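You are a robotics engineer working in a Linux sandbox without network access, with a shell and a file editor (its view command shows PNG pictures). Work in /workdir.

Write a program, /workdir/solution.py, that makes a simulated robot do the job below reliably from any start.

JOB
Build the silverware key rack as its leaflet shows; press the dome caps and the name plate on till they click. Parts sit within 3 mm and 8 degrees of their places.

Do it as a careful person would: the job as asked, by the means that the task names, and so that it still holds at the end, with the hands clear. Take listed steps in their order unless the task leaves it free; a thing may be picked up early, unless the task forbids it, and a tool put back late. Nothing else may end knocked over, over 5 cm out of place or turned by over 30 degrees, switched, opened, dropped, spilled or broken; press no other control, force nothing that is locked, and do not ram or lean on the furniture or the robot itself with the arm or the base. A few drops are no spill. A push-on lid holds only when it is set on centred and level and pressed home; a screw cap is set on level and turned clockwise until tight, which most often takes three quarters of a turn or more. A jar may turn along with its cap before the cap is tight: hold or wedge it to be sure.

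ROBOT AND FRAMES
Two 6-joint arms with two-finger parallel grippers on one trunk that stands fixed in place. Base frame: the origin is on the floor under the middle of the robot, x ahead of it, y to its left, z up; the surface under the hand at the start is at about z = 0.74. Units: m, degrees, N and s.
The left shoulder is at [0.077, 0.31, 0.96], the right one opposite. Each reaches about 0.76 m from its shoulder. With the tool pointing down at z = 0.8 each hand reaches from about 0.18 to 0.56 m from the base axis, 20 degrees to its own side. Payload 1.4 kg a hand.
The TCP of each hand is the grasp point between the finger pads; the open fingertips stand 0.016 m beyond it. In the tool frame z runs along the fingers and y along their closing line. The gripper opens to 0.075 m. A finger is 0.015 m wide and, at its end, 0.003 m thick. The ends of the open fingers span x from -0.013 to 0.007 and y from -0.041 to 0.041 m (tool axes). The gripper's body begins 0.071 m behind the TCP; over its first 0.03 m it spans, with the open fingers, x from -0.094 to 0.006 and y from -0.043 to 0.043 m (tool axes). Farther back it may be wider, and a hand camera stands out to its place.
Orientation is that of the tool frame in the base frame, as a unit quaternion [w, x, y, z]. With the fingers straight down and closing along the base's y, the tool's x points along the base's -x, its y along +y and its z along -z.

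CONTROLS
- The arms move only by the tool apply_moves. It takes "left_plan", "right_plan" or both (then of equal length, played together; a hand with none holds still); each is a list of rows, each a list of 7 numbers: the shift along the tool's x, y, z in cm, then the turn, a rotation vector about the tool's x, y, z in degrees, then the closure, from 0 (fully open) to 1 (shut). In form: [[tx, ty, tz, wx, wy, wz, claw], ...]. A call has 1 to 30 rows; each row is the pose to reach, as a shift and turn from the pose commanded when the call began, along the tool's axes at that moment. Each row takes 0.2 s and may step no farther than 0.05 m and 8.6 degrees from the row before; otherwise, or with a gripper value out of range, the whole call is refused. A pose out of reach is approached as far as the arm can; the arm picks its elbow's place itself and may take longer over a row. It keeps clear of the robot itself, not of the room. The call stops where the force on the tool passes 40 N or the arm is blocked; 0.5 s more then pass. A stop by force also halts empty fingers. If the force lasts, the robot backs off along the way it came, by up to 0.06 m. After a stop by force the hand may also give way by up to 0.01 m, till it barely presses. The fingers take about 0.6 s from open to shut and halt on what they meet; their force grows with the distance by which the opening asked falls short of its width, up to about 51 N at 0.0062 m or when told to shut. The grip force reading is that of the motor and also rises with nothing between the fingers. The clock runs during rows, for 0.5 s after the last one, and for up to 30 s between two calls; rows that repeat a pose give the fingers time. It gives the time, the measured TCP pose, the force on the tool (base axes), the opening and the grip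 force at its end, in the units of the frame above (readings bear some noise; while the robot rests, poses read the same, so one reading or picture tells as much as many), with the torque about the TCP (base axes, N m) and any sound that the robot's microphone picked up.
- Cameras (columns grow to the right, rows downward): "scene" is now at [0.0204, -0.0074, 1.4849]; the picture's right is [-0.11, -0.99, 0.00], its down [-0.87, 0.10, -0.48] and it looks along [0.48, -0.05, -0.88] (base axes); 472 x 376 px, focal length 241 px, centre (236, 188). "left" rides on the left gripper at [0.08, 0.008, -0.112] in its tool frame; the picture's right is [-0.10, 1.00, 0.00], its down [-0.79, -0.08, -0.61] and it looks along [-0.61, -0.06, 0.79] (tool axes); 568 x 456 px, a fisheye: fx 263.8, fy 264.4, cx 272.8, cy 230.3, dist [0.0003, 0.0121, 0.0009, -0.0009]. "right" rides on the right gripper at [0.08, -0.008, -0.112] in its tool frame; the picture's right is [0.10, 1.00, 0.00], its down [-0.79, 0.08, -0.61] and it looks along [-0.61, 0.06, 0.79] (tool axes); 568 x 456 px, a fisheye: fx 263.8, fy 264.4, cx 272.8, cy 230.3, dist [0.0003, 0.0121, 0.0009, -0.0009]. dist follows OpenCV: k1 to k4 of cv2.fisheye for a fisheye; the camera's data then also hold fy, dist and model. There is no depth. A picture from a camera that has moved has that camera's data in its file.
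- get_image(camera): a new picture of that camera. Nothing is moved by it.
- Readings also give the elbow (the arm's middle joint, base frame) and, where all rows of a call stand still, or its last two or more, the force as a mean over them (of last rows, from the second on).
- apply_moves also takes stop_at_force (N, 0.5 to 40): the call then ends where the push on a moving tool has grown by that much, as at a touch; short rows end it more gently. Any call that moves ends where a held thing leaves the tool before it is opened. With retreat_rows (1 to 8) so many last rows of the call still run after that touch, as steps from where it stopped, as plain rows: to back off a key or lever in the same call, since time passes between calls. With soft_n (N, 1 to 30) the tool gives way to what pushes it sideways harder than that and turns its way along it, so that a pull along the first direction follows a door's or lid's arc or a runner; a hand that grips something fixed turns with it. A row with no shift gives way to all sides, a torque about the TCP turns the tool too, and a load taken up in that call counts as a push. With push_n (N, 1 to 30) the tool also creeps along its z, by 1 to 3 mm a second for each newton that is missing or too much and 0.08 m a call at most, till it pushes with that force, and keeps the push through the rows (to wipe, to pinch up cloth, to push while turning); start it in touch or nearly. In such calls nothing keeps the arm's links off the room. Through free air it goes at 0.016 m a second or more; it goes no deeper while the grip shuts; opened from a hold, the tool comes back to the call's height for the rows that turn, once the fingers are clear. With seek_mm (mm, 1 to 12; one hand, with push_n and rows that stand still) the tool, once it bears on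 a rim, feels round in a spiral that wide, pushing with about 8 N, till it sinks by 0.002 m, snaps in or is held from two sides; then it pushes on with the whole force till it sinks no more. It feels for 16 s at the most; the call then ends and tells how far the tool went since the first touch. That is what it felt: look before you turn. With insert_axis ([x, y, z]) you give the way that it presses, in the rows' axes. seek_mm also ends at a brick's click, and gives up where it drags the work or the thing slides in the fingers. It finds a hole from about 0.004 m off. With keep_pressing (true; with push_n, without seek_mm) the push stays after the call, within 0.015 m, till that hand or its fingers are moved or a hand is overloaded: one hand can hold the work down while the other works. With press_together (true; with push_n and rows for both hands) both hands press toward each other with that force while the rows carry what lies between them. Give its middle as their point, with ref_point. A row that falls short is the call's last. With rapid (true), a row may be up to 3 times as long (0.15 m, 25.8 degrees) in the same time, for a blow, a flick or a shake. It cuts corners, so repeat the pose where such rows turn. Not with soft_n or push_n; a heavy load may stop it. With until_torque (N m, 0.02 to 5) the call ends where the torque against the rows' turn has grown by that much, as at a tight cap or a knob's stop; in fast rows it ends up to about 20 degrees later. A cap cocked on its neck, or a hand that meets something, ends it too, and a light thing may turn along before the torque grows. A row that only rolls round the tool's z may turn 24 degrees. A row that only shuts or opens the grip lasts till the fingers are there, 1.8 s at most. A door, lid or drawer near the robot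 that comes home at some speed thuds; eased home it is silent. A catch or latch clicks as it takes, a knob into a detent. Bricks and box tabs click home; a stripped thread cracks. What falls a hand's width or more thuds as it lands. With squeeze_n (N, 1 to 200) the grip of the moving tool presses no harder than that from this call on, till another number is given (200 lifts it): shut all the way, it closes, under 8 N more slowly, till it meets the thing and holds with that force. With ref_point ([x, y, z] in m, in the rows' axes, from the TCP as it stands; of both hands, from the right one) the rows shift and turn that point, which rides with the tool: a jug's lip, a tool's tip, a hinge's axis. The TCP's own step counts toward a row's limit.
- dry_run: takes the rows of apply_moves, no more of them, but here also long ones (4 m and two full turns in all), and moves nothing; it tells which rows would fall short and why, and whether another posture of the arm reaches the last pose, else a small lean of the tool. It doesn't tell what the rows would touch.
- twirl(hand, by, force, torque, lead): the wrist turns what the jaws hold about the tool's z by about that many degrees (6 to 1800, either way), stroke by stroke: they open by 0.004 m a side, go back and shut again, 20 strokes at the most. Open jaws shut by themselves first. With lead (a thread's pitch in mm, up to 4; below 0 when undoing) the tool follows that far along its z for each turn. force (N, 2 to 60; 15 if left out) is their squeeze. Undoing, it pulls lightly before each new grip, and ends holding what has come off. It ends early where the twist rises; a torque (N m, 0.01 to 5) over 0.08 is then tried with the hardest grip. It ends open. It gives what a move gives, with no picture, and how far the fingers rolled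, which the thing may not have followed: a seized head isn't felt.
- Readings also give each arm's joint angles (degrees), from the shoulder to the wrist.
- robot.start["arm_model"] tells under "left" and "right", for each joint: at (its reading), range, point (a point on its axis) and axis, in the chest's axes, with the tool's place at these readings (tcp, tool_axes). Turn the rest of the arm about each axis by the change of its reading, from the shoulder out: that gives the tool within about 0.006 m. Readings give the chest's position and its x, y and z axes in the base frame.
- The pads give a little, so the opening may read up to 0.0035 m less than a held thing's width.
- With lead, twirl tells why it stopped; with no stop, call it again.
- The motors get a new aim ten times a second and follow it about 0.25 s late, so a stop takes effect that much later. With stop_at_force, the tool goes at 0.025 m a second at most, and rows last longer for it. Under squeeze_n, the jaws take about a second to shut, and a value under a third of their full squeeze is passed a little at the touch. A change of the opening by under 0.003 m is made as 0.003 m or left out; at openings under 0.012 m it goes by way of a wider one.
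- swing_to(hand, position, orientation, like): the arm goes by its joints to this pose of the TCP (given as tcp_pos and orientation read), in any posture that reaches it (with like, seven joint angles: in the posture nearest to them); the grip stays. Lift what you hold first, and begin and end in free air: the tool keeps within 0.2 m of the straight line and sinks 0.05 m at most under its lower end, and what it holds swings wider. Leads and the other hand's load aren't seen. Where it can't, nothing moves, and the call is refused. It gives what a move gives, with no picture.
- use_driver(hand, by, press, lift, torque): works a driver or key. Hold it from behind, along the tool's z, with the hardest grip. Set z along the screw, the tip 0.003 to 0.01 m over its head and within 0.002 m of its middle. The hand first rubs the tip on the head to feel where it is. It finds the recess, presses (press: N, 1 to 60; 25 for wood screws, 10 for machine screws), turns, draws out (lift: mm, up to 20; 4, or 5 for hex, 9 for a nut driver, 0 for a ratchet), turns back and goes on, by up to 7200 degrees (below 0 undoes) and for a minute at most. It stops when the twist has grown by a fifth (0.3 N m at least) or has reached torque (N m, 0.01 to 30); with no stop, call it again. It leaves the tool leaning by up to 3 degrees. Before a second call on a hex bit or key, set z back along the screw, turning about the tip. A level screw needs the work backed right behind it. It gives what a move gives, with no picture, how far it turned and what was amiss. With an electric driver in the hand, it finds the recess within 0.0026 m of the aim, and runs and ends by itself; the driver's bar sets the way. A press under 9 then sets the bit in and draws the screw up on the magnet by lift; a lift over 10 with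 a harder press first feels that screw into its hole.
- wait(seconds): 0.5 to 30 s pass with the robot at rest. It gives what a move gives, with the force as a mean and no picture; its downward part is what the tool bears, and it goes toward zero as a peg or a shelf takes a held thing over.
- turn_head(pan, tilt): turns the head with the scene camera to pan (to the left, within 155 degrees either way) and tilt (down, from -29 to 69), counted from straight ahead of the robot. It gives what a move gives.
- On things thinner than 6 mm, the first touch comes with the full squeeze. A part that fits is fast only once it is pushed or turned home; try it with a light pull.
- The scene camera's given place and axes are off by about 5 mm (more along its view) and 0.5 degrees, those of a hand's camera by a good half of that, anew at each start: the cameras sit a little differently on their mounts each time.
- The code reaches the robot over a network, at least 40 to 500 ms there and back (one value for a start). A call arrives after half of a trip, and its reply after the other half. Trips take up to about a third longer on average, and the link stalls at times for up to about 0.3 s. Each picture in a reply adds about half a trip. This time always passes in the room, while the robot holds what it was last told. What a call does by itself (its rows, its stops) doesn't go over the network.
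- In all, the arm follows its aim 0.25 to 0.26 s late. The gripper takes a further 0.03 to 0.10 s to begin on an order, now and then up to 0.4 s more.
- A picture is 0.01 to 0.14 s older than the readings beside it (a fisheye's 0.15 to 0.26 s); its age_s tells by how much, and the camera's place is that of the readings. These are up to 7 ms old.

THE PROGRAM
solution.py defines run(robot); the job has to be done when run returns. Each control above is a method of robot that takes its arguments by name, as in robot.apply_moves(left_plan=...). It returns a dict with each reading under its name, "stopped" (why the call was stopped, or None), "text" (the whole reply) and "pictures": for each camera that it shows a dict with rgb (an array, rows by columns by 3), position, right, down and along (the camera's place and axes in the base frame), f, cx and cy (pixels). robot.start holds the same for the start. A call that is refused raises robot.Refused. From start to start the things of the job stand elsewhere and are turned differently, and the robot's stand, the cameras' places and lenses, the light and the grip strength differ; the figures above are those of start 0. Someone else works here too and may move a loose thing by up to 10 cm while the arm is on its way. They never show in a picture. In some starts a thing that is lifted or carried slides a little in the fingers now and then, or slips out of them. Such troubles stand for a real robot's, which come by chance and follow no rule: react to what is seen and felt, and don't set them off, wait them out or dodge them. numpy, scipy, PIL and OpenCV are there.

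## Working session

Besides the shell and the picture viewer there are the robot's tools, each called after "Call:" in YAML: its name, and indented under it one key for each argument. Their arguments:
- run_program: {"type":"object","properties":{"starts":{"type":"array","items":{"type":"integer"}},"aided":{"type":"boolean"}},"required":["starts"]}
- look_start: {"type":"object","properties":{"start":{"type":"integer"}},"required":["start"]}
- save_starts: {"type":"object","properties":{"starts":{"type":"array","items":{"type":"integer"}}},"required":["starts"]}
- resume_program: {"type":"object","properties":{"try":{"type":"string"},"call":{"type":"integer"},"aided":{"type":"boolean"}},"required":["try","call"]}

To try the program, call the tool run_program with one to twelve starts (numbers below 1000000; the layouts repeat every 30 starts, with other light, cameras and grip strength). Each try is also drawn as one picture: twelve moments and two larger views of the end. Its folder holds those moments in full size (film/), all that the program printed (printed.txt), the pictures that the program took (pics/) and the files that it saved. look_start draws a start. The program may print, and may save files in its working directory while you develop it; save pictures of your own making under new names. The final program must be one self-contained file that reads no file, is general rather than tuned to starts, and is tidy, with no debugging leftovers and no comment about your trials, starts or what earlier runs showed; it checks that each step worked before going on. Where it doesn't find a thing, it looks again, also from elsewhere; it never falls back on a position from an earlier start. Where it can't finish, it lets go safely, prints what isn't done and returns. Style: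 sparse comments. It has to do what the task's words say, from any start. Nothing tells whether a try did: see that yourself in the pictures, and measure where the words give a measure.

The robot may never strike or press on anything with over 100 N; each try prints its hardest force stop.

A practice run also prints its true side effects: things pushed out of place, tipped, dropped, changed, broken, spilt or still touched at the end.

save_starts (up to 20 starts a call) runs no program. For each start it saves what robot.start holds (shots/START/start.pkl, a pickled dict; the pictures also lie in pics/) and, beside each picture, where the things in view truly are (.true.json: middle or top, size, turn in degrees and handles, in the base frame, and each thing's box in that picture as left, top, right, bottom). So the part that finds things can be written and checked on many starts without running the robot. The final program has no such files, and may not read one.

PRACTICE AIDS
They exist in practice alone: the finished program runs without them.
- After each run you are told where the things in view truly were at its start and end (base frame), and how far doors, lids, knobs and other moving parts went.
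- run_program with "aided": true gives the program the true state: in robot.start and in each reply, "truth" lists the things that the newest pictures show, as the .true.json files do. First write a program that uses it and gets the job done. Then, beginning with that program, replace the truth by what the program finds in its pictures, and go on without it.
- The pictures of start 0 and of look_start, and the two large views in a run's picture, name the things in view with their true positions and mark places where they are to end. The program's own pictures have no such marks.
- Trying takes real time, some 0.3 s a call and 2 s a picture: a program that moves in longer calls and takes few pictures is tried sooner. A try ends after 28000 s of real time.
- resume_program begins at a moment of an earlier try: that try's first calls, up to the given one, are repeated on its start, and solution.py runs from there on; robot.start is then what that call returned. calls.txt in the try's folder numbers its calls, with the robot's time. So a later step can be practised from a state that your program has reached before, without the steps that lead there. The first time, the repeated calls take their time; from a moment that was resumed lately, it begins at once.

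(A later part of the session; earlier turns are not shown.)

View /tmp/a.png

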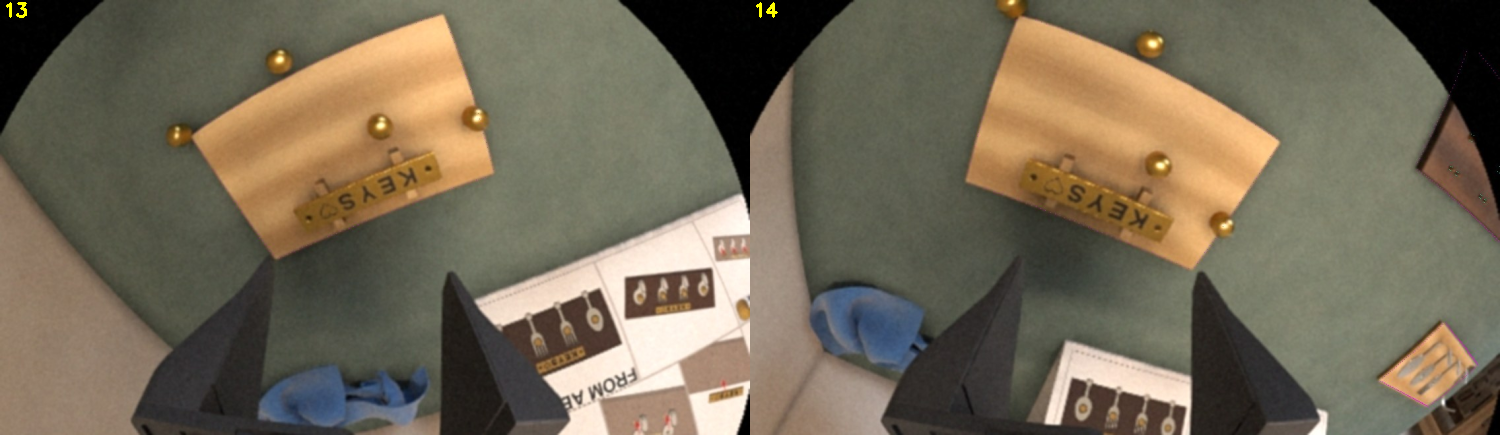

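```bash
cd /workdir && wc -l src/*.py && cat src/a_core.py src/b_shapes.py
```

```text
  189 src/a_core.py
  223 src/b_shapes.py
  224 src/c_arm.py
  161 src/d_world.py
  246 src/e_see.py
  167 src/f_plan.py
  167 src/g_job.py
 1377 total
"""Builds the silverware key rack: name plate, two forks, two spoons, four dome caps.

The arms' own readings are degrees off, so every hand picture is first matched to the plank and
the boards. Parts are then found by fitting their outlines, on the table and in the hand.
Lengths are in metres and angles in radians; shapes are written in millimetres.
"""
import contextlib
import functools
import itertools

import cv2
import numpy as np
from numpy.linalg import inv, norm
from scipy.spatial.transform import Rotation

MM = 1e-3
DEG = np.pi / 180
TABLE = 0.74
X, Y, Z = np.eye(3)


class Trouble(Exception):
    """A step did not work out."""


# ---------------------------------------------------------------- geometry

def pose(p=(0, 0, 0), w=(0, 0, 0)):
    T = np.eye(4)
    T[:3, :3] = cv2.Rodrigues(np.array(w, float))[0]
    T[:3, 3] = p
    return T


def turn(axis, angle):
    return pose(w=axis * angle)


def apply(T, points):
    return np.asarray(points) @ T[:3, :3].T + T[:3, 3]


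def rotvec(R):
    return Rotation.from_matrix(R[:3, :3]).as_rotvec()


def gap(A, B):
    """Shift and turn, in world axes, that take pose B to pose A."""
    return np.r_[A[:3, 3] - B[:3, 3], rotvec(A[:3, :3] @ B[:3, :3].T)]


def nudge(T, d):
    """Pose T shifted by d[:3] and turned about its own origin by d[3:], in world axes."""
    out = pose(w=d[3:] if len(d) > 3 else (0, 0, 0)) @ T
    out[:3, 3] = T[:3, 3] + d[:3]
    return out


def unit(v):
    return v / (norm(v, axis=-1, keepdims=True) + 1e-12)


def wrap(angle):
    return (angle + np.pi) % (2 * np.pi) - np.pi


def heading(v):
    return np.arctan2(v[1], v[0])


def tilt(T):
    return np.arccos(np.clip(T[2, 2], -1, 1))


def grid(*axes):
    return np.stack(np.meshgrid(*axes, indexing='ij'), -1)


def blur(image, sigma):
    return cv2.GaussianBlur(image, (0, 0), sigma)


# ---------------------------------------------------------------- pictures

def edge_field(rgb, faint):
    """Cosine and sine of twice the direction in which the colour changes, fading where it is faint."""
    log = np.log(rgb + 40)
    gx, gy = [cv2.Sobel(log, -1, *order, scale=1 / 8) for order in ((1, 0), (0, 1))]
    xx, xy, yy = (gx * gx).sum(-1), (gx * gy).sum(-1), (gy * gy).sum(-1)
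    return np.dstack([xx - yy, 2 * xy]) / (xx + yy + faint ** 2)[..., None]


class View:
    """A picture with its lens and the camera's pose T."""

    def __init__(self, picture):
        rgb = picture['rgb'].astype(np.float32)
        self.f = np.array([picture['f'], picture.get('fy', picture['f'])])
        self.centre = np.array([picture['cx'], picture['cy']]) - 0.5
        self.dist = picture.get('dist')
        self.T = pose(picture['position'])
        axes = np.array([picture['right'], picture['down'], picture['along']]).T
        self.T[:3, :3] = Rotation.from_matrix(axes).as_matrix()
        self.rgb = blur(rgb, 0.6)
        log = np.log(blur(rgb, 0.8) + 4)
        self.light = log[..., 0].copy()
        self.red = log[..., 0] - log[..., 1]
        self.yellow = log[..., 1] - log[..., 2]
        green = self.red < np.percentile(self.red[rgb.mean(-1) > 40], 20)
        self.brass = float(np.median(self.yellow[green & (rgb.mean(-1) > 40)])) + 0.8
        self.metal = np.where(self.rgb.min(-1) > 215, self.brass, np.minimum(self.yellow, self.brass + 0.2))
        self.free = np.zeros(rgb.shape[:2], np.float32)
        self.free[3:-3, 3:-3] = 1
        if self.dist is not None:
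            rows, cols = np.indices(self.free.shape)
            self.free[np.hypot(cols - self.centre[0], rows - self.centre[1]) > 285] = 0

    def grain(self):
        return edge_field(self.rgb, 0.02)

    @property
    def eye(self):
        return self.T[:3, 3]

    def project(self, points):
        P = (np.asarray(points) - self.eye) @ self.T[:3, :3]
        if self.dist is None:
            return P[..., :2] / P[..., 2:] * self.f + self.centre
        r = np.hypot(P[..., 0], P[..., 1]) + 1e-12
        angle = np.arctan2(r, P[..., 2])
        bent = np.minimum(angle, 1.5) ** 2
        angle = angle * np.polyval([*self.dist[::-1], 1], bent)
        return P[..., :2] * (angle / r)[..., None] * self.f + self.centre

    def sample(self, image, uv, mode=cv2.INTER_LINEAR):
        at = uv.reshape(-1, uv.shape[-2], 2).astype(np.float32)
        return cv2.remap(image, at, None, mode).reshape(uv.shape[:-1] + image.shape[2:])

    def sees(self, points):
        return self.sample(self.free, self.project(points)) > 0.9

    def hide(self, points, margin=3):
        """Marks the convex body around these points as blocking the view."""
        hull = cv2.convexHull(np.round(self.project(points)).astype(np.int32))
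        cv2.fillConvexPoly(self.free, hull, 0)
        cv2.polylines(self.free, [hull], True, 0, 2 * margin)

    def lines(self, points, tangents):
        """Pixels of edge points, their normals, and pixels along the normal per metre moved."""
        uv = self.project(points)
        slope = (self.project(points[:, None] + 1e-5 * np.eye(3)) - uv[:, None]) / 1e-5
        along = unit(np.einsum('nk,nkc->nc', tangents, slope))
        normal = np.c_[-along[:, 1], along[:, 0]]
        return uv, normal, np.einsum('nkc,nc->nk', slope, normal)

    def profile(self, image, uv, normal, steps):
        return self.sample(image, uv[:, None] + steps[..., None] * normal[:, None], cv2.INTER_CUBIC)

    def step_edges(self, image, uv, normal, reach, least, width=3):
        """Offsets along the normals to where the image falls by at least so much."""
        steps = np.arange(-reach - 3, reach + 3.01, 0.5)
        a = self.profile(image, uv, normal, steps)
        free = self.profile(self.free, uv, normal, steps) > 0.5
        fall = (a[:, :-12] - a[:, 12:] + a[:, 3:-9] - a[:, 9:-3] + a[:, 5:-7] - a[:, 7:-5]) / 2.5
        fall *= free[:, :-12] & free[:, 12:]
        steps = steps[6:-6]
        best = (fall * np.exp(-0.5 * (steps / reach) ** 2)).argmax(1)
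        offset = steps[best]
        near = np.arange(-width, width + 0.01, 0.25)
        colour = self.profile(self.rgb, uv, normal, offset[:, None] + near)
        level = np.einsum('nsc,nc->ns', colour, colour[:, :4].mean(1) - colour[:, -4:].mean(1))
        weight = np.maximum(-np.diff(level), 0) ** 2 + 1e-9
        return offset + weight @ (near[1:] - 0.125) / weight.sum(1), fall[np.arange(len(uv)), best] > least

    def any_edges(self, uv, normal, reach):
        """Offsets along the normals to the likeliest change of colour, and how clear it is (0 to 1)."""
        steps = np.arange(-reach - 1, reach + 1.01, 0.25)
        colour = self.profile(self.rgb, uv, normal, steps)
        change = norm(colour[:, 4:] - colour[:, :-4], axis=-1) / (colour[:, 2:-2].mean(-1) + 40)
        steps = steps[2:-2]
        peak = (change[:, 1:-1] >= change[:, 2:]) & (change[:, 1:-1] > change[:, :-2])
        rating = peak * np.sqrt(change[:, 1:-1]) * np.exp(-(steps[1:-1] / reach) ** 2)
        best = rating.argmax(1) + 1
        a, b, c = [change[np.arange(len(uv)), best + k] for k in (-1, 0, 1)]
        offset = steps[best] + 0.25 * np.clip(0.5 * (a - c) / np.minimum(a - 2 * b + c, -1e-9), -1, 1)
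        ends = self.profile(self.rgb, uv + offset[:, None] * normal, normal[:, ::-1] * [1, -1], np.array([-0.5, 0.5]))
        askew = norm(ends[:, 1] - ends[:, 0], axis=-1) / (ends.mean((1, 2)) + 40)
        return offset, peak.any(1) * np.maximum(b ** 2 - 3 * askew ** 2, 0) / (b ** 2 + 0.05 ** 2)


# ---------------------------------------------------------------- shapes

STUDS = [np.array([x, -6, 0]) * MM for x in (-105, -35, 35, 105)]
STUD_HEIGHT = 9 * MM
GUIDE_Y = -44 * MM
PLATE_SEAT = np.array([0, 46, 0]) * MM
PINS = np.array([[*s[:2], 3 * MM, STUD_HEIGHT] for s in STUDS]
                + [[x * MM, PLATE_SEAT[1], 1.95 * MM, 5 * MM] for x in (-48, 48)]
                + [[s[0] + x * MM, GUIDE_Y, 1.75 * MM, 6 * MM] for s in STUDS for x in (-6.2, 6.2)])
SLABS = {'plank': (0.145, 0.065, 0.009), 'hook board': (0.125, 0.065, 0.008), 'trim board': (0.1, 0.065, 0.008)}
CORNERS = np.array([[1, -1], [1, 1], [-1, 1], [-1, -1]])

FINGER_BACK = np.array([[-9.9, -0.1, 9.2], [-17.6, -0.1, 0.2], [-31.9, 1, -14.8], [-44.7, 1.8, -28.8]]) * MM
FINGER_FRONT = np.array([[6.7, 3.3, 10.2], [6.9, 4.4, 3.2], [6.8, 5.9, -4.8], [6.9, 7, -11.8],
                         [7.2, 9.6, -18.8], [7.1, 15.6, -32.8], [7.1, 20.6, -44.8]]) * MM
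FINGER_END = np.array([[x, y, z] for x, z in ((5, 11.2), (2, 15), (-1.5, 16), (-6, 14.5)) for y in (0, 2.7)]) * MM
FINGER_ROOT = np.array([[7, 0, -20], [7, 0, -60], [7, 26, -60], [-72, 0, -60], [-72, 26, -60]]) * MM
PAD = np.array([-1.5, 0, 8]) * MM
EYE = np.array([80, 0, -111]) * MM


def finger(points, side, opening):
    return (points + Y * opening / 2) * [1, side, 1]


def hand_points(opening):
    """Points of a hand that could touch the table."""
    ring = np.arange(0, 181, 30) * DEG
    tip = PAD + 8 * MM * np.c_[np.cos(ring), 0 * ring, np.sin(ring)]
    one = np.vstack([tip, tip + 3 * MM * Y, FINGER_BACK[1:], FINGER_FRONT[2::2], FINGER_ROOT[3:]])
    body = grid([-0.094, 0.006], [-0.043, 0.043], [-0.071, -0.13]).reshape(-1, 3)
    camera = EYE + grid(*[[-0.018, 0.018]] * 3).reshape(-1, 3)
    return np.vstack([finger(one, 1, opening), finger(one, -1, opening), body, camera])


def hand_clearance(T, points, opening, width):
    """Least distance from points to a hand at T whose fingers close from an opening to a width."""
    local = apply(inv(T), points) / MM
    x, y, z = local.T
    y = np.abs(y)
    back = np.interp(z, [-71, -29, -15, 0, 9], [-85, -45, -32, -17.6, -10])
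    outer = opening / MM / 2 + np.interp(z, [-71, -45, -33, -19, -12, 10], [28, 20.6, 15.6, 9.6, 7, 3.3])
    tip = np.where(z > 8, np.hypot(x + 1.5, z - 8) - 8, -99)
    fingers = np.max([x - 7, 0.7 * (back - x), y - outer, width / MM / 2 - y, tip], axis=0)
    body = np.max([x - 6, -94 - x, y - 43, z + 71], axis=0)
    return np.min([fingers, body, norm(local - EYE / MM, axis=1) - 28]) * MM


def slab_edges(name, eye, step=4 * MM):
    """Clearest edges of a slab (points, tangents): a light board's top, the dark plank's outline."""
    a, b, height = SLABS[name]
    corners = np.c_[CORNERS * [a, b], np.zeros(4)]
    out = []
    for p, q in zip(corners, np.roll(corners, -1, 0)):
        along = unit(q - p)
        t = np.arange(step, norm(q - p) - step / 2, step)
        drop = height if name == 'plank' and (eye - p) @ np.cross(along, Z) > 0 else 0
        out.append((p + t[:, None] * along - drop * Z, np.tile(along, (len(t), 1))))
    return join(out)


def pin_edges(pins, eye):
    """Flanks of upright pins, given as rows of x, y, radius and height."""
    angle = np.arctan2(eye[1] - pins[:, 1], eye[0] - pins[:, 0])[:, None] + np.array([-90, -90, 90, 90]) * DEG
    radial = np.stack([np.cos(angle), np.sin(angle), 0 * angle], -1)
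    points = radial * pins[:, 2, None, None] + pins[:, None, :3] * [1, 1, 0]
    points[..., 2] = np.outer(pins[:, 3], [0.2, 0.55, 0.2, 0.55])
    return points.reshape(-1, 3), np.cross(Z, radial).reshape(-1, 3)


def finger_outline(opening):
    """Points, tangents and weights of the finger edges that show against the background."""
    out = []
    for side in (1, -1):
        for line, count in ((FINGER_BACK, 4), (FINGER_FRONT[::-1], 2)):
            line = finger(line, side, opening)
            out += [(a + (k + 0.5) / count * (b - a), unit(b - a) * side, 1)
                    for a, b in zip(line, line[1:]) for k in range(count)]
        out.append((finger(FINGER_END[:2].mean(0), side, opening), Y, 3))
    return [np.array(part) for part in zip(*out)]


def arc(a, b, start, stop, count, x=0, y=0):
    """Points and tangents, in the plane, of an ellipse's arc between two angles in degrees."""
    t = (start + (np.arange(count) + 0.5) / count * (stop - start)) * DEG
    return np.c_[x + a * np.cos(t), y + b * np.sin(t), 0 * t], unit(np.c_[-a * np.sin(t), b * np.cos(t), 0 * t])


def stroke(p, q, count):
    p, q = np.array([*p, 0]), np.array([*q, 0])
    return p + (np.arange(count)[:, None] + 0.5) / count * (q - p), np.tile(unit(q - p), (count, 1))


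def join(pieces, scale=1):
    points, tangents = [np.vstack(part) for part in zip(*pieces)]
    return points * scale, tangents


class Hook:
    """Origin under the hole, y toward the tip of the head; the handle curls up and back over."""
    THICK = 2.3 * MM
    GRIP = np.array([0, -57, 33]) * MM
    LIFT = 0
    PIVOT = np.array([0, -5, 1]) * MM

    def __init__(self, name):
        self.name = name
        if name == 'spoon':
            flat = [arc(18.3, 27.1, -75, 255, 40, y=-0.75)]
        else:
            flat = [arc(13, 16.2, 180, 248, 6, y=-6.7), arc(13, 16.2, 292, 360, 6, y=-6.7),
                    stroke((13, -6), (13, 9), 4), stroke((-13, 9), (-13, -6), 4)]
            for x in (-10.86, -3.62, 3.62, 10.86):
                flat += [stroke((x + 2.25, 10), (x + 1.5, 31), 5), stroke((x - 1.5, 31), (x - 2.25, 10), 5),
                         stroke((x + 1, 33.4), (x - 1, 33.4), 1)]
            flat += [stroke((x + 1, 8.7), (x - 1, 8.7), 1) for x in (-7.24, 0, 7.24)]
        flat += [arc(3.65, 3.65, 360, 0, 12), stroke((3.6, -48), (3.6, -29), 6), stroke((-3.6, -29), (-3.6, -48), 6)]
        flat, tangents = join(flat)
        bend = np.r_[np.linspace(0.1, 1, 12), np.ones(6)] * 134 * DEG
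        along = np.c_[0 * bend, -np.cos(bend), np.sin(bend)]
        inward = np.c_[0 * bend, np.sin(bend), np.cos(bend)]
        straight = np.r_[np.zeros(12), np.linspace(1 / 6, 1, 6)] * 13.5
        curl = [0, -47, 18.65] - 17.5 * inward + straight[:, None] * along
        half = np.outer(np.interp(np.arange(18), [0, 5, 9, 13, 15, 17], [3.6, 5.2, 6.2, 6.8, 6.6, 4.8]), X)
        end = curl[-1] + np.outer([-3, -1, 1, 3], X)
        self.rim = np.vstack([flat + [0, 0, 1.15], curl + half, curl - half, end]) * MM
        self.tangents = np.vstack([tangents, -along, along, [X] * 4])
        self.faces = np.vstack([[Z] * len(flat), inward, inward, [inward[-1]] * 4])
        self.walls = np.cross(self.tangents, self.faces)
        self.body = np.vstack([self.rim + side * self.faces * self.THICK / 2 for side in (1, -1)])

    def edges(self, eye):
        """Outline of the face that is turned to the eye, and of walls that are turned to it."""
        sight = unit(eye - self.rim)
        half = np.sign((sight * self.faces).sum(1))[:, None] * self.faces * self.THICK / 2
        wall = (sight * self.walls).sum(1) > 0.75
        return np.vstack([self.rim + half, (self.rim - half)[wall]]), np.vstack([self.tangents, self.tangents[wall]])

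    def sections(self, points):
        return np.where(points[:, 2] > 9 * MM, 1 + (points[:, 2] > 27 * MM), 0)

    def holds(self):
        """Where to pinch it: point, closing line, width and opening. The first is the one for fitting it."""
        return [(self.GRIP, X, 13 * MM, 32 * MM), (np.array([0, -64.5, 18.6]) * MM, Y, 3 * MM, 22 * MM)]

    def rests(self):
        """Ways to lie: flat, tipped over a board's edge, on either side, or on its face."""
        return [[np.eye(4)] + [turn(axis, angle * DEG) for axis in (X, Y) for angle in (-18, 18)],
                [turn(Y, side * 90 * DEG) for side in (1, -1)] + [turn(X, 150 * DEG)]]


class Plate:
    """Origin in the middle of the underside, the lettering upright along y."""
    name = 'plate'
    THICK = 4 * MM
    PIVOT = THICK * Z
    LIFT = 6 * MM
    LETTERS = [[(-36.4, -6), (-36.4, -1.5)], [(-36.4, 2), (-36.4, 6)], [(-32, 2), (-28.6, 5.3)],
               [(-31.6, -0.9), (-28.2, -5.7)], [(-19.9, -4), (-19.9, 4)],
               *[[(-18, y), (-12, y)] for y in (-5.2, 0, 5.2)],
               [(-3.9, 5.3), (-1.9, 1.4)], [(3.5, 5.3), (1.5, 1.4)], [(-0.2, -6), (-0.2, -1.5)],
               [(19, 4.5), (16, 5.4), (13.2, 4.6), (12.3, 2.2), (14, 0.6), (18, -0.4), (19.8, -2.4),
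                (19, -4.6), (16, -5.4), (12.8, -4.6)]]

    def __init__(self):
        corners = CORNERS * [56, 11]
        sides = zip(corners, np.roll(corners, -1, 0), (7, 24, 7, 24))
        self.rim, self.tangents = join([stroke(*side) for side in sides], MM)
        self.body = np.vstack([self.rim, self.rim + self.PIVOT])
        ink, along = join([stroke(p, q, int(norm(np.subtract(p, q)) / 2.5) + 1)
                           for line in self.LETTERS for p, q in zip(line, line[1:])])
        self.marks = join([(ink + side * np.cross(along, Z) + 4 * Z, along) for side in (1.2, -1.2)]
                          + [(p + 4 * Z, t) for p, t in (arc(2.4, 2.4, 360, 0, 6, x=x) for x in (-48, 48))], MM)

    def edges(self, eye):
        far = ((eye - self.rim) * np.cross(self.tangents, Z)).sum(1) < 0
        return join([(self.rim + np.outer(far, self.PIVOT), self.tangents), self.marks])

    def sections(self, points):
        return np.where(np.arange(len(points)) < len(self.rim), 0, 1 + (points[:, 0] > -8 * MM))

    def holds(self):
        return [(2 * MM * Z, Y, 22 * MM, 40 * MM)]

    def rests(self):
        return [[np.eye(4)]]


class Cap:
    """Origin at the mouth of the bore, z toward the dome."""
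    name = 'cap'
    RADIUS, SKIRT, DOME, BORE = 9 * MM, 10 * MM, 4 * MM, 3.2 * MM
    PIVOT = 7 * MM * Z
    LIFT = 4 * MM

    def __init__(self):
        rings = [(self.RADIUS, 0), (self.RADIUS, self.SKIRT), (6 * MM, 13 * MM), (MM, 14 * MM)]
        self.body = np.vstack([arc(r, r, 0, 360, 16)[0] + Z * z for r, z in rings])

    def edges(self, eye):
        """The silhouette and, where it shows, the mouth of the bore."""
        sight = unit(eye - self.PIVOT)
        across = unit(np.cross(sight, Z + 1e-6 * X))
        t = np.r_[np.arange(5, 180, 12), np.arange(187, 360, 12)] * DEG
        normal = np.outer(np.cos(t), across) + np.outer(np.sin(t), np.cross(sight, across))
        axes = np.array([self.RADIUS, self.RADIUS, self.DOME])
        dome = unit(normal * axes) * axes + self.SKIRT * Z
        points = np.where(normal[:, 2:] > 0, dome, unit(normal * [1, 1, 0]) * self.RADIUS)
        flanks = [(side * across * self.RADIUS + np.outer([0.25, 0.5, 0.75], Z) * self.SKIRT,
                   np.tile(np.cross(sight, side * across), (3, 1))) for side in (1, -1)]
        bore = [arc(self.BORE, self.BORE, 360, 0, 12)] * bool(sight[2] < -0.25)
        return join([(points, np.cross(sight, normal))] + flanks + bore)

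    def sections(self, points):
        return np.where(norm(points, axis=1) < 4 * MM, 3, np.arange(len(points)) // 5 % 3)

    def holds(self):
        return [(self.PIVOT, turn(Z, angle * DEG)[:3, 0], 18 * MM, 32 * MM) for angle in range(0, 180, 12)]


FORK, SPOON, PLATE, CAP = Hook('fork'), Hook('spoon'), Plate(), Cap()
```

```bash
cd /workdir && cat src/c_arm.py src/d_world.py
```

```text
# ---------------------------------------------------------------- arms

class Chain:
    """Kinematics of one arm."""
    JOINTS = [0, 1, 3, 4, 5, 6]

    def __init__(self, model, chest):
        self.zero = np.radians(model['at'])[self.JOINTS]
        self.limits = np.radians(model['range'])[self.JOINTS]
        self.points = np.array(model['point'])[self.JOINTS] + chest
        self.axes = unit(np.array(model['axis'])[self.JOINTS])
        self.tool = pose(np.add(model['tcp'], chest))
        self.tool[:3, :3] = Rotation.from_matrix(np.array(model['tool_axes']).T).as_matrix()

    def forward(self, q):
        """Tool pose and Jacobian."""
        R, t, axes, points = np.eye(3), np.zeros(3), [], []
        for axis, point, angle in zip(self.axes, self.points, q - self.zero):
            axes.append(R @ axis)
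            points.append(R @ point + t)
            R = R @ cv2.Rodrigues(axis * angle)[0]
            t = points[-1] - R @ point
        T = pose(t)
        T[:3, :3] = R
        T = T @ self.tool
        return T, np.hstack([np.cross(axes, T[:3, 3] - np.array(points)), axes]).T

    def inverse(self, T, q=None):
        """Joint angles for a pose, or None where the arm is too short. Limits are not checked."""
        if q is None:
            swing = heading(T[:3, 3] - self.points[0])
            q = np.array([-swing, 0.4, 1.6, 1.1, np.pi / 2, wrap(heading(-T[:3, 0]) - swing)])
        weight = np.array([1, 1, 1, 0.2, 0.2, 0.2])
        for _ in range(25):
            now, J = self.forward(q)
            error, J = gap(T, now) * weight, J * weight[:, None]
            if norm(error) < 1e-5:
                return wrap(q)
            step = np.linalg.solve(J.T @ J + 1e-6 * np.eye(6), J.T @ error)
            q = q + step * min(1, 0.5 / np.abs(step).max())
        return None


def tool_pose(position, camera, lean=(0, 0, 0)):
    """Fingers down with the camera toward this heading, then leant by a rotation vector."""
    return pose(position, lean) @ turn(Z, camera) @ turn(X, np.pi)


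class Arm:
    """One arm, moved in world poses. `bias` is how far its joints misread, `slack` what remains."""
    FRICTION = np.array([0.45, 1.6, -0.9, 0.8, 0.7, 0.7]) * DEG
    SHAKE = (0.7, 1.4, 1.4, -1.24, -1.24, 1.08, 1.08, -0.92, -0.92, 0.76, 0.76, -0.6, -0.6, 0, 0)

    def __init__(self, robot, side, errors):
        self.robot, self.side = robot, side
        self.bias, self.slack = errors[:6], errors[6:]
        self.sign = 1 if side == 'left' else -1
        self.chain = Chain(robot.start['arm_model'][side], np.array(robot.start['chest position']))
        self.trim = np.zeros(6)
        self.closure = 0
        self.mount = None
        self.shadows = []
        self.held = None
        self.note(robot.start)
        self.aim = self.q.copy()
        self.seen_at = self.q.copy()

    def note(self, reply):
        self.reply = reply
        self.read = pose(reply[self.side + '_tcp_pos'])
        self.read[:3, :3] = Rotation.from_quat(np.roll(reply[self.side + '_orientation'], -1)).as_matrix()
        angles = np.radians(reply[self.side + '_joint angles'])[Chain.JOINTS]
        exact = self.chain.inverse(self.read, angles)
        self.q = angles if exact is None else exact
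        self.opening = reply[self.side + '_grip_width']
        return reply

    def at(self, q):
        return nudge(self.chain.forward(q + self.bias)[0], self.slack)

    @property
    def tool(self):
        return self.at(self.q)

    def solve(self, T, margin=2 * DEG):
        """Joint readings at which the tool is at T, or None out of reach."""
        q = self.chain.inverse(nudge(T, -self.slack))
        if q is None:
            return None
        q = q - self.bias
        low, high = self.chain.limits.T
        return q if np.all((q > low + margin) & (q < high - margin)) and q[2] < 158 * DEG - margin else None

    def joints(self, T):
        q = self.solve(T, 0)
        if q is None:
            raise Trouble('a place is out of reach')
        return q

    def play(self, path, **options):
        """Runs through joint waypoints, one a row."""
        for first in range(0, len(path), 30):
            chunk = path[first:first + 30]
            start = inv(self.chain.forward(self.aim)[0])
            steps = [start @ self.chain.forward(q)[0] for q in chunk]
            rows = [[*(d[:3, 3] * 100), *(rotvec(d) / DEG), self.closure] for d in steps]
            self.note(self.robot.apply_moves(**{self.side + '_plan': rows}, **options))
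            self.aim = chunk[-1].copy()
            if self.reply['stopped']:
                self.aim = self.q.copy()
                raise Trouble(self.reply['stopped'])
        return self.reply

    def ramp(self, start, end, step=0.04):
        """Joint waypoints along which the tool goes straight."""
        A, B = self.chain.forward(start)[0], self.chain.forward(end)[0]
        count = int(max(norm(gap(A, B)[:3]) / step, norm(end - start) / (150 * DEG * step))) + 1
        while True:
            path, poses = [], [A]
            for t in np.arange(1, count + 1) / count:
                q = start + t * (end - start)
                T = self.chain.forward(q)[0]
                T[:3, 3] = A[:3, 3] + t * (B[:3, 3] - A[:3, 3])
                straight = self.chain.inverse(T, q)
                path.append(q if straight is None or straight[2] > 160 * DEG else straight)
                poses.append(self.chain.forward(path[-1])[0])
            steps = np.array([gap(a, b) for a, b in zip(poses, poses[1:])])
            if norm(steps[:, :3], axis=1).max() < 0.048 and norm(steps[:, 3:], axis=1).max() < 8.3 * DEG:
                return path
            count += 1

    def sync(self):
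        """Makes the command known again, in free air, after the robot has changed it by itself."""
        T = self.read
        self.aim = self.q.copy()
        self.note(self.robot.swing_to(
            hand=self.side, position=list(T[:3, 3]), like=list(self.reply[self.side + '_joint angles']),
            orientation=list(np.roll(Rotation.from_matrix(T[:3, :3]).as_quat(), 1))))

    def go(self, *poses, step=0.04, **options):
        path = [self.aim]
        for T in poses:
            path += self.ramp(path[-1], self.joints(T) + self.trim, step)
        return self.play(path[1:] + path[-1:] * 2, **options)

    def raised(self, T, height):
        """T lifted, and leant and drawn back as far as the reach demands."""
        back = unit((self.chain.points[0] - T[:3, 3]) * [1, 1, 0])
        for k in range(25):
            out = nudge(T, np.r_[Z * height + back * k * 6 * MM, np.cross(Z, back) * k * DEG * (tilt(T) > 155 * DEG)])
            if self.solve(out) is not None:
                return out
        raise Trouble('no way up from a place')

    def travel(self, T):
        """Goes to T over the top of everything on the table."""
        safe = TABLE + (0.135 if self.held and isinstance(self.held.shape, Hook) else 0.09)
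        ends = [self.raised(end, safe - end[2, 3]) for end in (self.tool, T) if end[2, 3] < safe - 5 * MM]
        self.go(*ends, T)

    def gaze(self, target, swing=0, distance=0.2):
        """A pose from which the camera has a point in view, clear of the fingers."""
        out = heading(target - self.chain.points[0])
        for lean in np.arange(0, 56, 4) * DEG:
            T = tool_pose((0, 0, 0), out + np.pi + swing, lean * np.array([np.sin(out), -np.cos(out), 0]))
            ray = apply(T, [-0.276, 0, 0.961])
            T[:3, 3] = target - apply(T, EYE) - distance * ray
            T[:3, 3] += ray * max(0, TABLE + 0.09 - T[2, 3]) / ray[2]
            if self.solve(T, 5 * DEG) is not None:
                return T
        raise Trouble('a place cannot be looked at')

    def park(self):
        self.travel(tool_pose((0.26, 0.05 + self.sign * 0.4, 1.0), np.pi, -Y * 10 * DEG))

    def settle(self, T, within=1.0 * MM, tries=4):
        """Goes to T exactly: a dying shake leaves each joint in the middle of its friction."""
        goal = self.joints(T)
        for _ in range(tries):
            aim = goal + self.trim
            shake = [aim + a * self.FRICTION for a in self.SHAKE]
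            self.play(self.ramp(self.aim, shake[0], 0.015)[:-1] + shake)
            self.trim += 0.5 * np.clip(goal - self.q, -DEG, DEG)
            miss = gap(T, self.tool)
            if norm(miss * [1, 1, 0.5, 0.05, 0.05, 0.05]) < within:
                break

    def grip(self, opening, **options):
        self.closure = float(np.clip(1 - opening / 0.075, 0, 1))
        return self.play([self.aim] * 3, **options)

    def picture(self):
        view = View(self.robot.get_image(camera=self.side)['pictures'][self.side])
        if self.mount is None:
            self.mount = inv(self.read) @ view.T
        if len(self.shadows) < 3 and self.opening > 0.074:
            self.calibrate(view)
        view.T = self.tool @ self.mount
        for side in (1, -1):
            for body in ((FINGER_END, FINGER_BACK[:3], FINGER_FRONT[:4]),
                         (FINGER_BACK[2:], FINGER_FRONT[3:], FINGER_ROOT)):
                view.hide(apply(self.tool, finger(np.vstack(body), side, self.opening)), 2)
        view.free[305:] = 0
        return view

    def calibrate(self, view):
        """Finds where the camera truly sits from the outline of the open fingers."""
        self.shadows.append(-np.log(view.rgb.mean(-1) + 8))
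        dark = np.min(self.shadows, axis=0)
        points, tangents, weights = finger_outline(self.opening)
        view.T = self.mount
        normal = view.lines(points, tangents)[1]
        shifts = grid(*[np.arange(-n, n + 1) * 1.5 * MM for n in (6, 5, 8)]).reshape(-1, 3)
        uv = view.project(points - shifts[:, None])
        contrast = view.sample(dark, uv - 2 * normal) - view.sample(dark, uv + 2 * normal)
        view.T = nudge(view.T, shifts[(np.clip(contrast, -0.4, 0.4) @ weights).argmax()])
        for scale in (2, 1, 0.5, 0.5):
            uv, normal, slope = view.lines(points, tangents)
            offset, ok = view.step_edges(dark, uv, normal, 3, 0.15)
            weighted = slope.T * weights * ok / (1 + (offset / scale) ** 2)
            view.T = nudge(view.T, -np.linalg.solve(weighted @ slope + 1e4 * np.eye(3), weighted @ offset))
        self.mount = view.T


# ---------------------------------------------------------------- where the plank, boards and hands are

def find_slabs(view):
    """Finds the plank and the two boards in a picture from the head: (x, y, yaw) by name."""
    cell = 2.5 * MM
    spots = grid(np.arange(0.12, 0.82, cell), np.arange(-0.66, 0.72, cell), [TABLE + 0.01])[:, :, 0]
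    uv = view.project(spots)
    free = view.sample(view.free, uv) > 0.9
    red = view.sample(view.red, uv)
    light = np.log(view.sample(view.rgb, uv).mean(-1) + 4)
    middle = free & (np.abs(spots[..., 0] - 0.45) < 0.2) & (np.abs(spots[..., 1]) < 0.4)
    green = middle & (red < np.percentile(red[middle], 50))
    red -= np.median(red[green])
    light -= np.median(light[green])
    wood = np.clip((red - 0.2) / 0.12, -1, 1) * free
    dark = np.clip((0.12 - light) / 0.15, -1, 1)
    found = {}
    for name in SLABS:
        half = np.array(SLABS[name][:2])
        shade = dark if name == 'plank' else -dark
        inner = np.where(free, np.minimum(wood, shade), 0).astype(np.float32)
        outer = np.maximum(wood, -0.5).astype(np.float32)
        offsets = grid(*[np.arange(-70, 71) * cell] * 2)
        best = (-np.inf,)
        for yaw in np.arange(0, np.pi, 3 * DEG):
            out = (np.abs(offsets @ turn(Z, yaw)[:2, :2]) - half).max(-1)
            body = np.where(out < -0.015, 0.25, out < 0).astype(np.float32)
            rim = ((out > 2 * MM) & (out < 12 * MM)).astype(np.float32)
            score = cv2.filter2D(inner, -1, body / body.sum()) - cv2.filter2D(outer, -1, rim / rim.sum())
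            at = np.unravel_index(score.argmax(), score.shape)
            best = max(best, (score[at], *spots[at][:2], yaw))
        if best[0] > 0.55:
            found[name] = np.array(best[1:])
            taken = (np.abs((spots[..., :2] - best[1:3]) @ turn(Z, best[3])[:2, :2]) - half).max(-1) < 3 * MM
            wood[taken] = -1
    return found


class World:
    """Kalman filter over the errors of both arms and the places of the three slabs."""
    SLOT = {'left': slice(0, 12), 'right': slice(12, 24),
            'plank': slice(24, 27), 'hook board': slice(27, 30), 'trim board': slice(30, 33)}
    BIAS = np.array([0.8, 0.8, 1.2, 2.5, 2.5, 3.5]) * DEG
    SLACK = np.array([2.5 * MM] * 3 + [0.6 * DEG] * 3)

    def __init__(self, robot):
        self.x = np.zeros(33)
        self.P = np.diag(np.r_[self.BIAS, self.SLACK, self.BIAS, self.SLACK, np.ones(9)] ** 2)
        self.known = set()
        self.pins = np.zeros(len(PINS), bool)
        self.arms = [Arm(robot, side, self.x[self.SLOT[side]]) for side in ('left', 'right')]

    def slab(self, name):
        """Pose of the middle of a slab's top."""
        x, y, yaw = self.x[self.SLOT[name]]
        return pose((x, y, TABLE + SLABS[name][2]), Z * yaw)

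    def put(self, name, place, shift, angle):
        slot = self.SLOT[name]
        self.x[slot] = place
        self.P[slot] = self.P[:, slot] = 0
        self.loosen(name, shift, angle)
        self.known.add(name)

    def loosen(self, name, shift, angle):
        slot = self.SLOT[name]
        self.P[slot, slot] += np.diag([shift, shift, angle]) ** 2

    def support(self, points, margin=-2 * MM):
        """Height of the table or slab under these points."""
        height = np.full(points.shape[:-1], TABLE)
        for name in self.known:
            on = (np.abs(apply(inv(self.slab(name)), points)[..., :2]) - margin < SLABS[name][:2]).all(-1)
            height[on] = TABLE + SLABS[name][2]
        return height

    def age(self, arm):
        """An arm's slack is forgotten as it moves."""
        slack = slice(self.SLOT[arm.side].start + 6, self.SLOT[arm.side].stop)
        keep = 0.96 * np.exp(-norm(arm.q - arm.seen_at) / (25 * DEG))
        arm.seen_at = arm.q.copy()
        self.x[slack] *= keep
        self.P[slack] *= keep
        self.P[:, slack] *= keep
        self.P[slack, slack] += np.diag(self.SLACK ** 2) * (1 - keep ** 2)
        for name in self.known:
            self.loosen(name, 0.2 * MM, 0.1 * DEG)

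    def sight(self, arm, view, name, points, tangents):
        """Pixels and normals of those edge points of a slab that show, and how the state moves them."""
        T = self.slab(name)
        points, tangents = apply(T, points), tangents @ T[:3, :3].T
        distance = norm(points - view.eye, axis=1)
        shown = view.sees(points) & (distance < 0.4) & (view.eye[2] - points[:, 2] > 0.4 * distance)
        if shown.sum() < 5:
            return None
        points = points[shown]
        uv, normal, slope = view.lines(points, tangents[shown])
        tool, jacobian = arm.chain.forward(arm.q + arm.bias)
        H = np.zeros((len(points), len(self.x)))
        hand = -np.c_[slope, np.cross(points - tool[:3, 3], slope)]
        H[:, self.SLOT[arm.side]] = np.c_[hand @ jacobian, hand]
        H[:, self.SLOT[name]] = np.c_[slope[:, :2], np.cross(points - T[:3, 3], slope)[:, 2]]
        return uv, normal, H

    def match(self, arm, view):
        """Registers a hand picture. A slab that isn't where it was is sought nearby, else forgotten."""
        self.age(arm)
        x, P, doubted = self.x.copy(), self.P, set()
        while True:
            found = self.register(arm, view)
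            poor = [name for name, (hit, sought) in found.items() if sought >= 20 and hit < 0.55 * sought]
            if not poor:
                return found
            self.x[:], self.P = x, P
            for name in poor:
                self.loosen(name, 10 * MM, 4 * DEG)
                if name in doubted:
                    self.known.discard(name)
                doubted.add(name)

    def register(self, arm, view):
        """Fits the state to the slabs' edges in a picture. Returns the points found and sought on each."""
        prior, P, information = self.x.copy(), self.P, inv(self.P)
        wood = np.clip(view.red - np.percentile(view.red[view.free > 0], 15), 0.08, 0.36)
        light = 0.3 * np.log(np.maximum(view.rgb @ np.float32([1, -0.25, -0.25]), 0) + 20) + 0.3 * wood
        found, spread = {}, 40
        for level in (40, 30, 20, 12, 8, 5, 4, 3, 3):
            if level > 1.5 * spread + 5:
                continue
            view.T = arm.tool @ arm.mount
            rows, spread = [], 0
            for name in self.known:
                eye = apply(inv(self.slab(name)), view.eye)
                points, tangents = slab_edges(name, eye)
                if seen := self.sight(arm, view, name, points, tangents):
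                    uv, normal, H = seen
                    doubt = 3 * np.sqrt(((H @ P) * H).sum(1).max())
                    spread = max(spread, doubt)
                    image = wood if name == 'plank' else light
                    offset, ok = view.step_edges(image, uv, normal, min(level, int(doubt) + 4), 0.09)
                    rows.append((H, offset, ok))
                    found[name] = (ok & (np.abs(offset) < 1.5)).sum(), len(ok)
                if name == 'plank' and level <= 4 and self.pins.any():
                    if seen := self.sight(arm, view, name, *pin_edges(PINS[self.pins], eye)):
                        offset, ok = view.step_edges(view.yellow, *seen[:2], 2, 0.12, 1.75)
                        rows.append((seen[2], offset, 2 * ok))
            if not rows:
                break
            H, offset, ok = [np.concatenate(part) for part in zip(*rows)]
            scale, step = max(level / 3, 1), np.zeros(len(self.x))
            for _ in range(4):
                weight = ok / (1 + ((offset - H @ step) / scale) ** 2) ** 2 / (2 * scale) ** 2
                total = information + H.T @ (H * weight[:, None])
                step = np.linalg.solve(total, H.T @ (weight * offset) + information @ (prior - self.x))
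            self.x += step
            self.P = inv(total)
        view.T = arm.tool @ arm.mount
        return found
```

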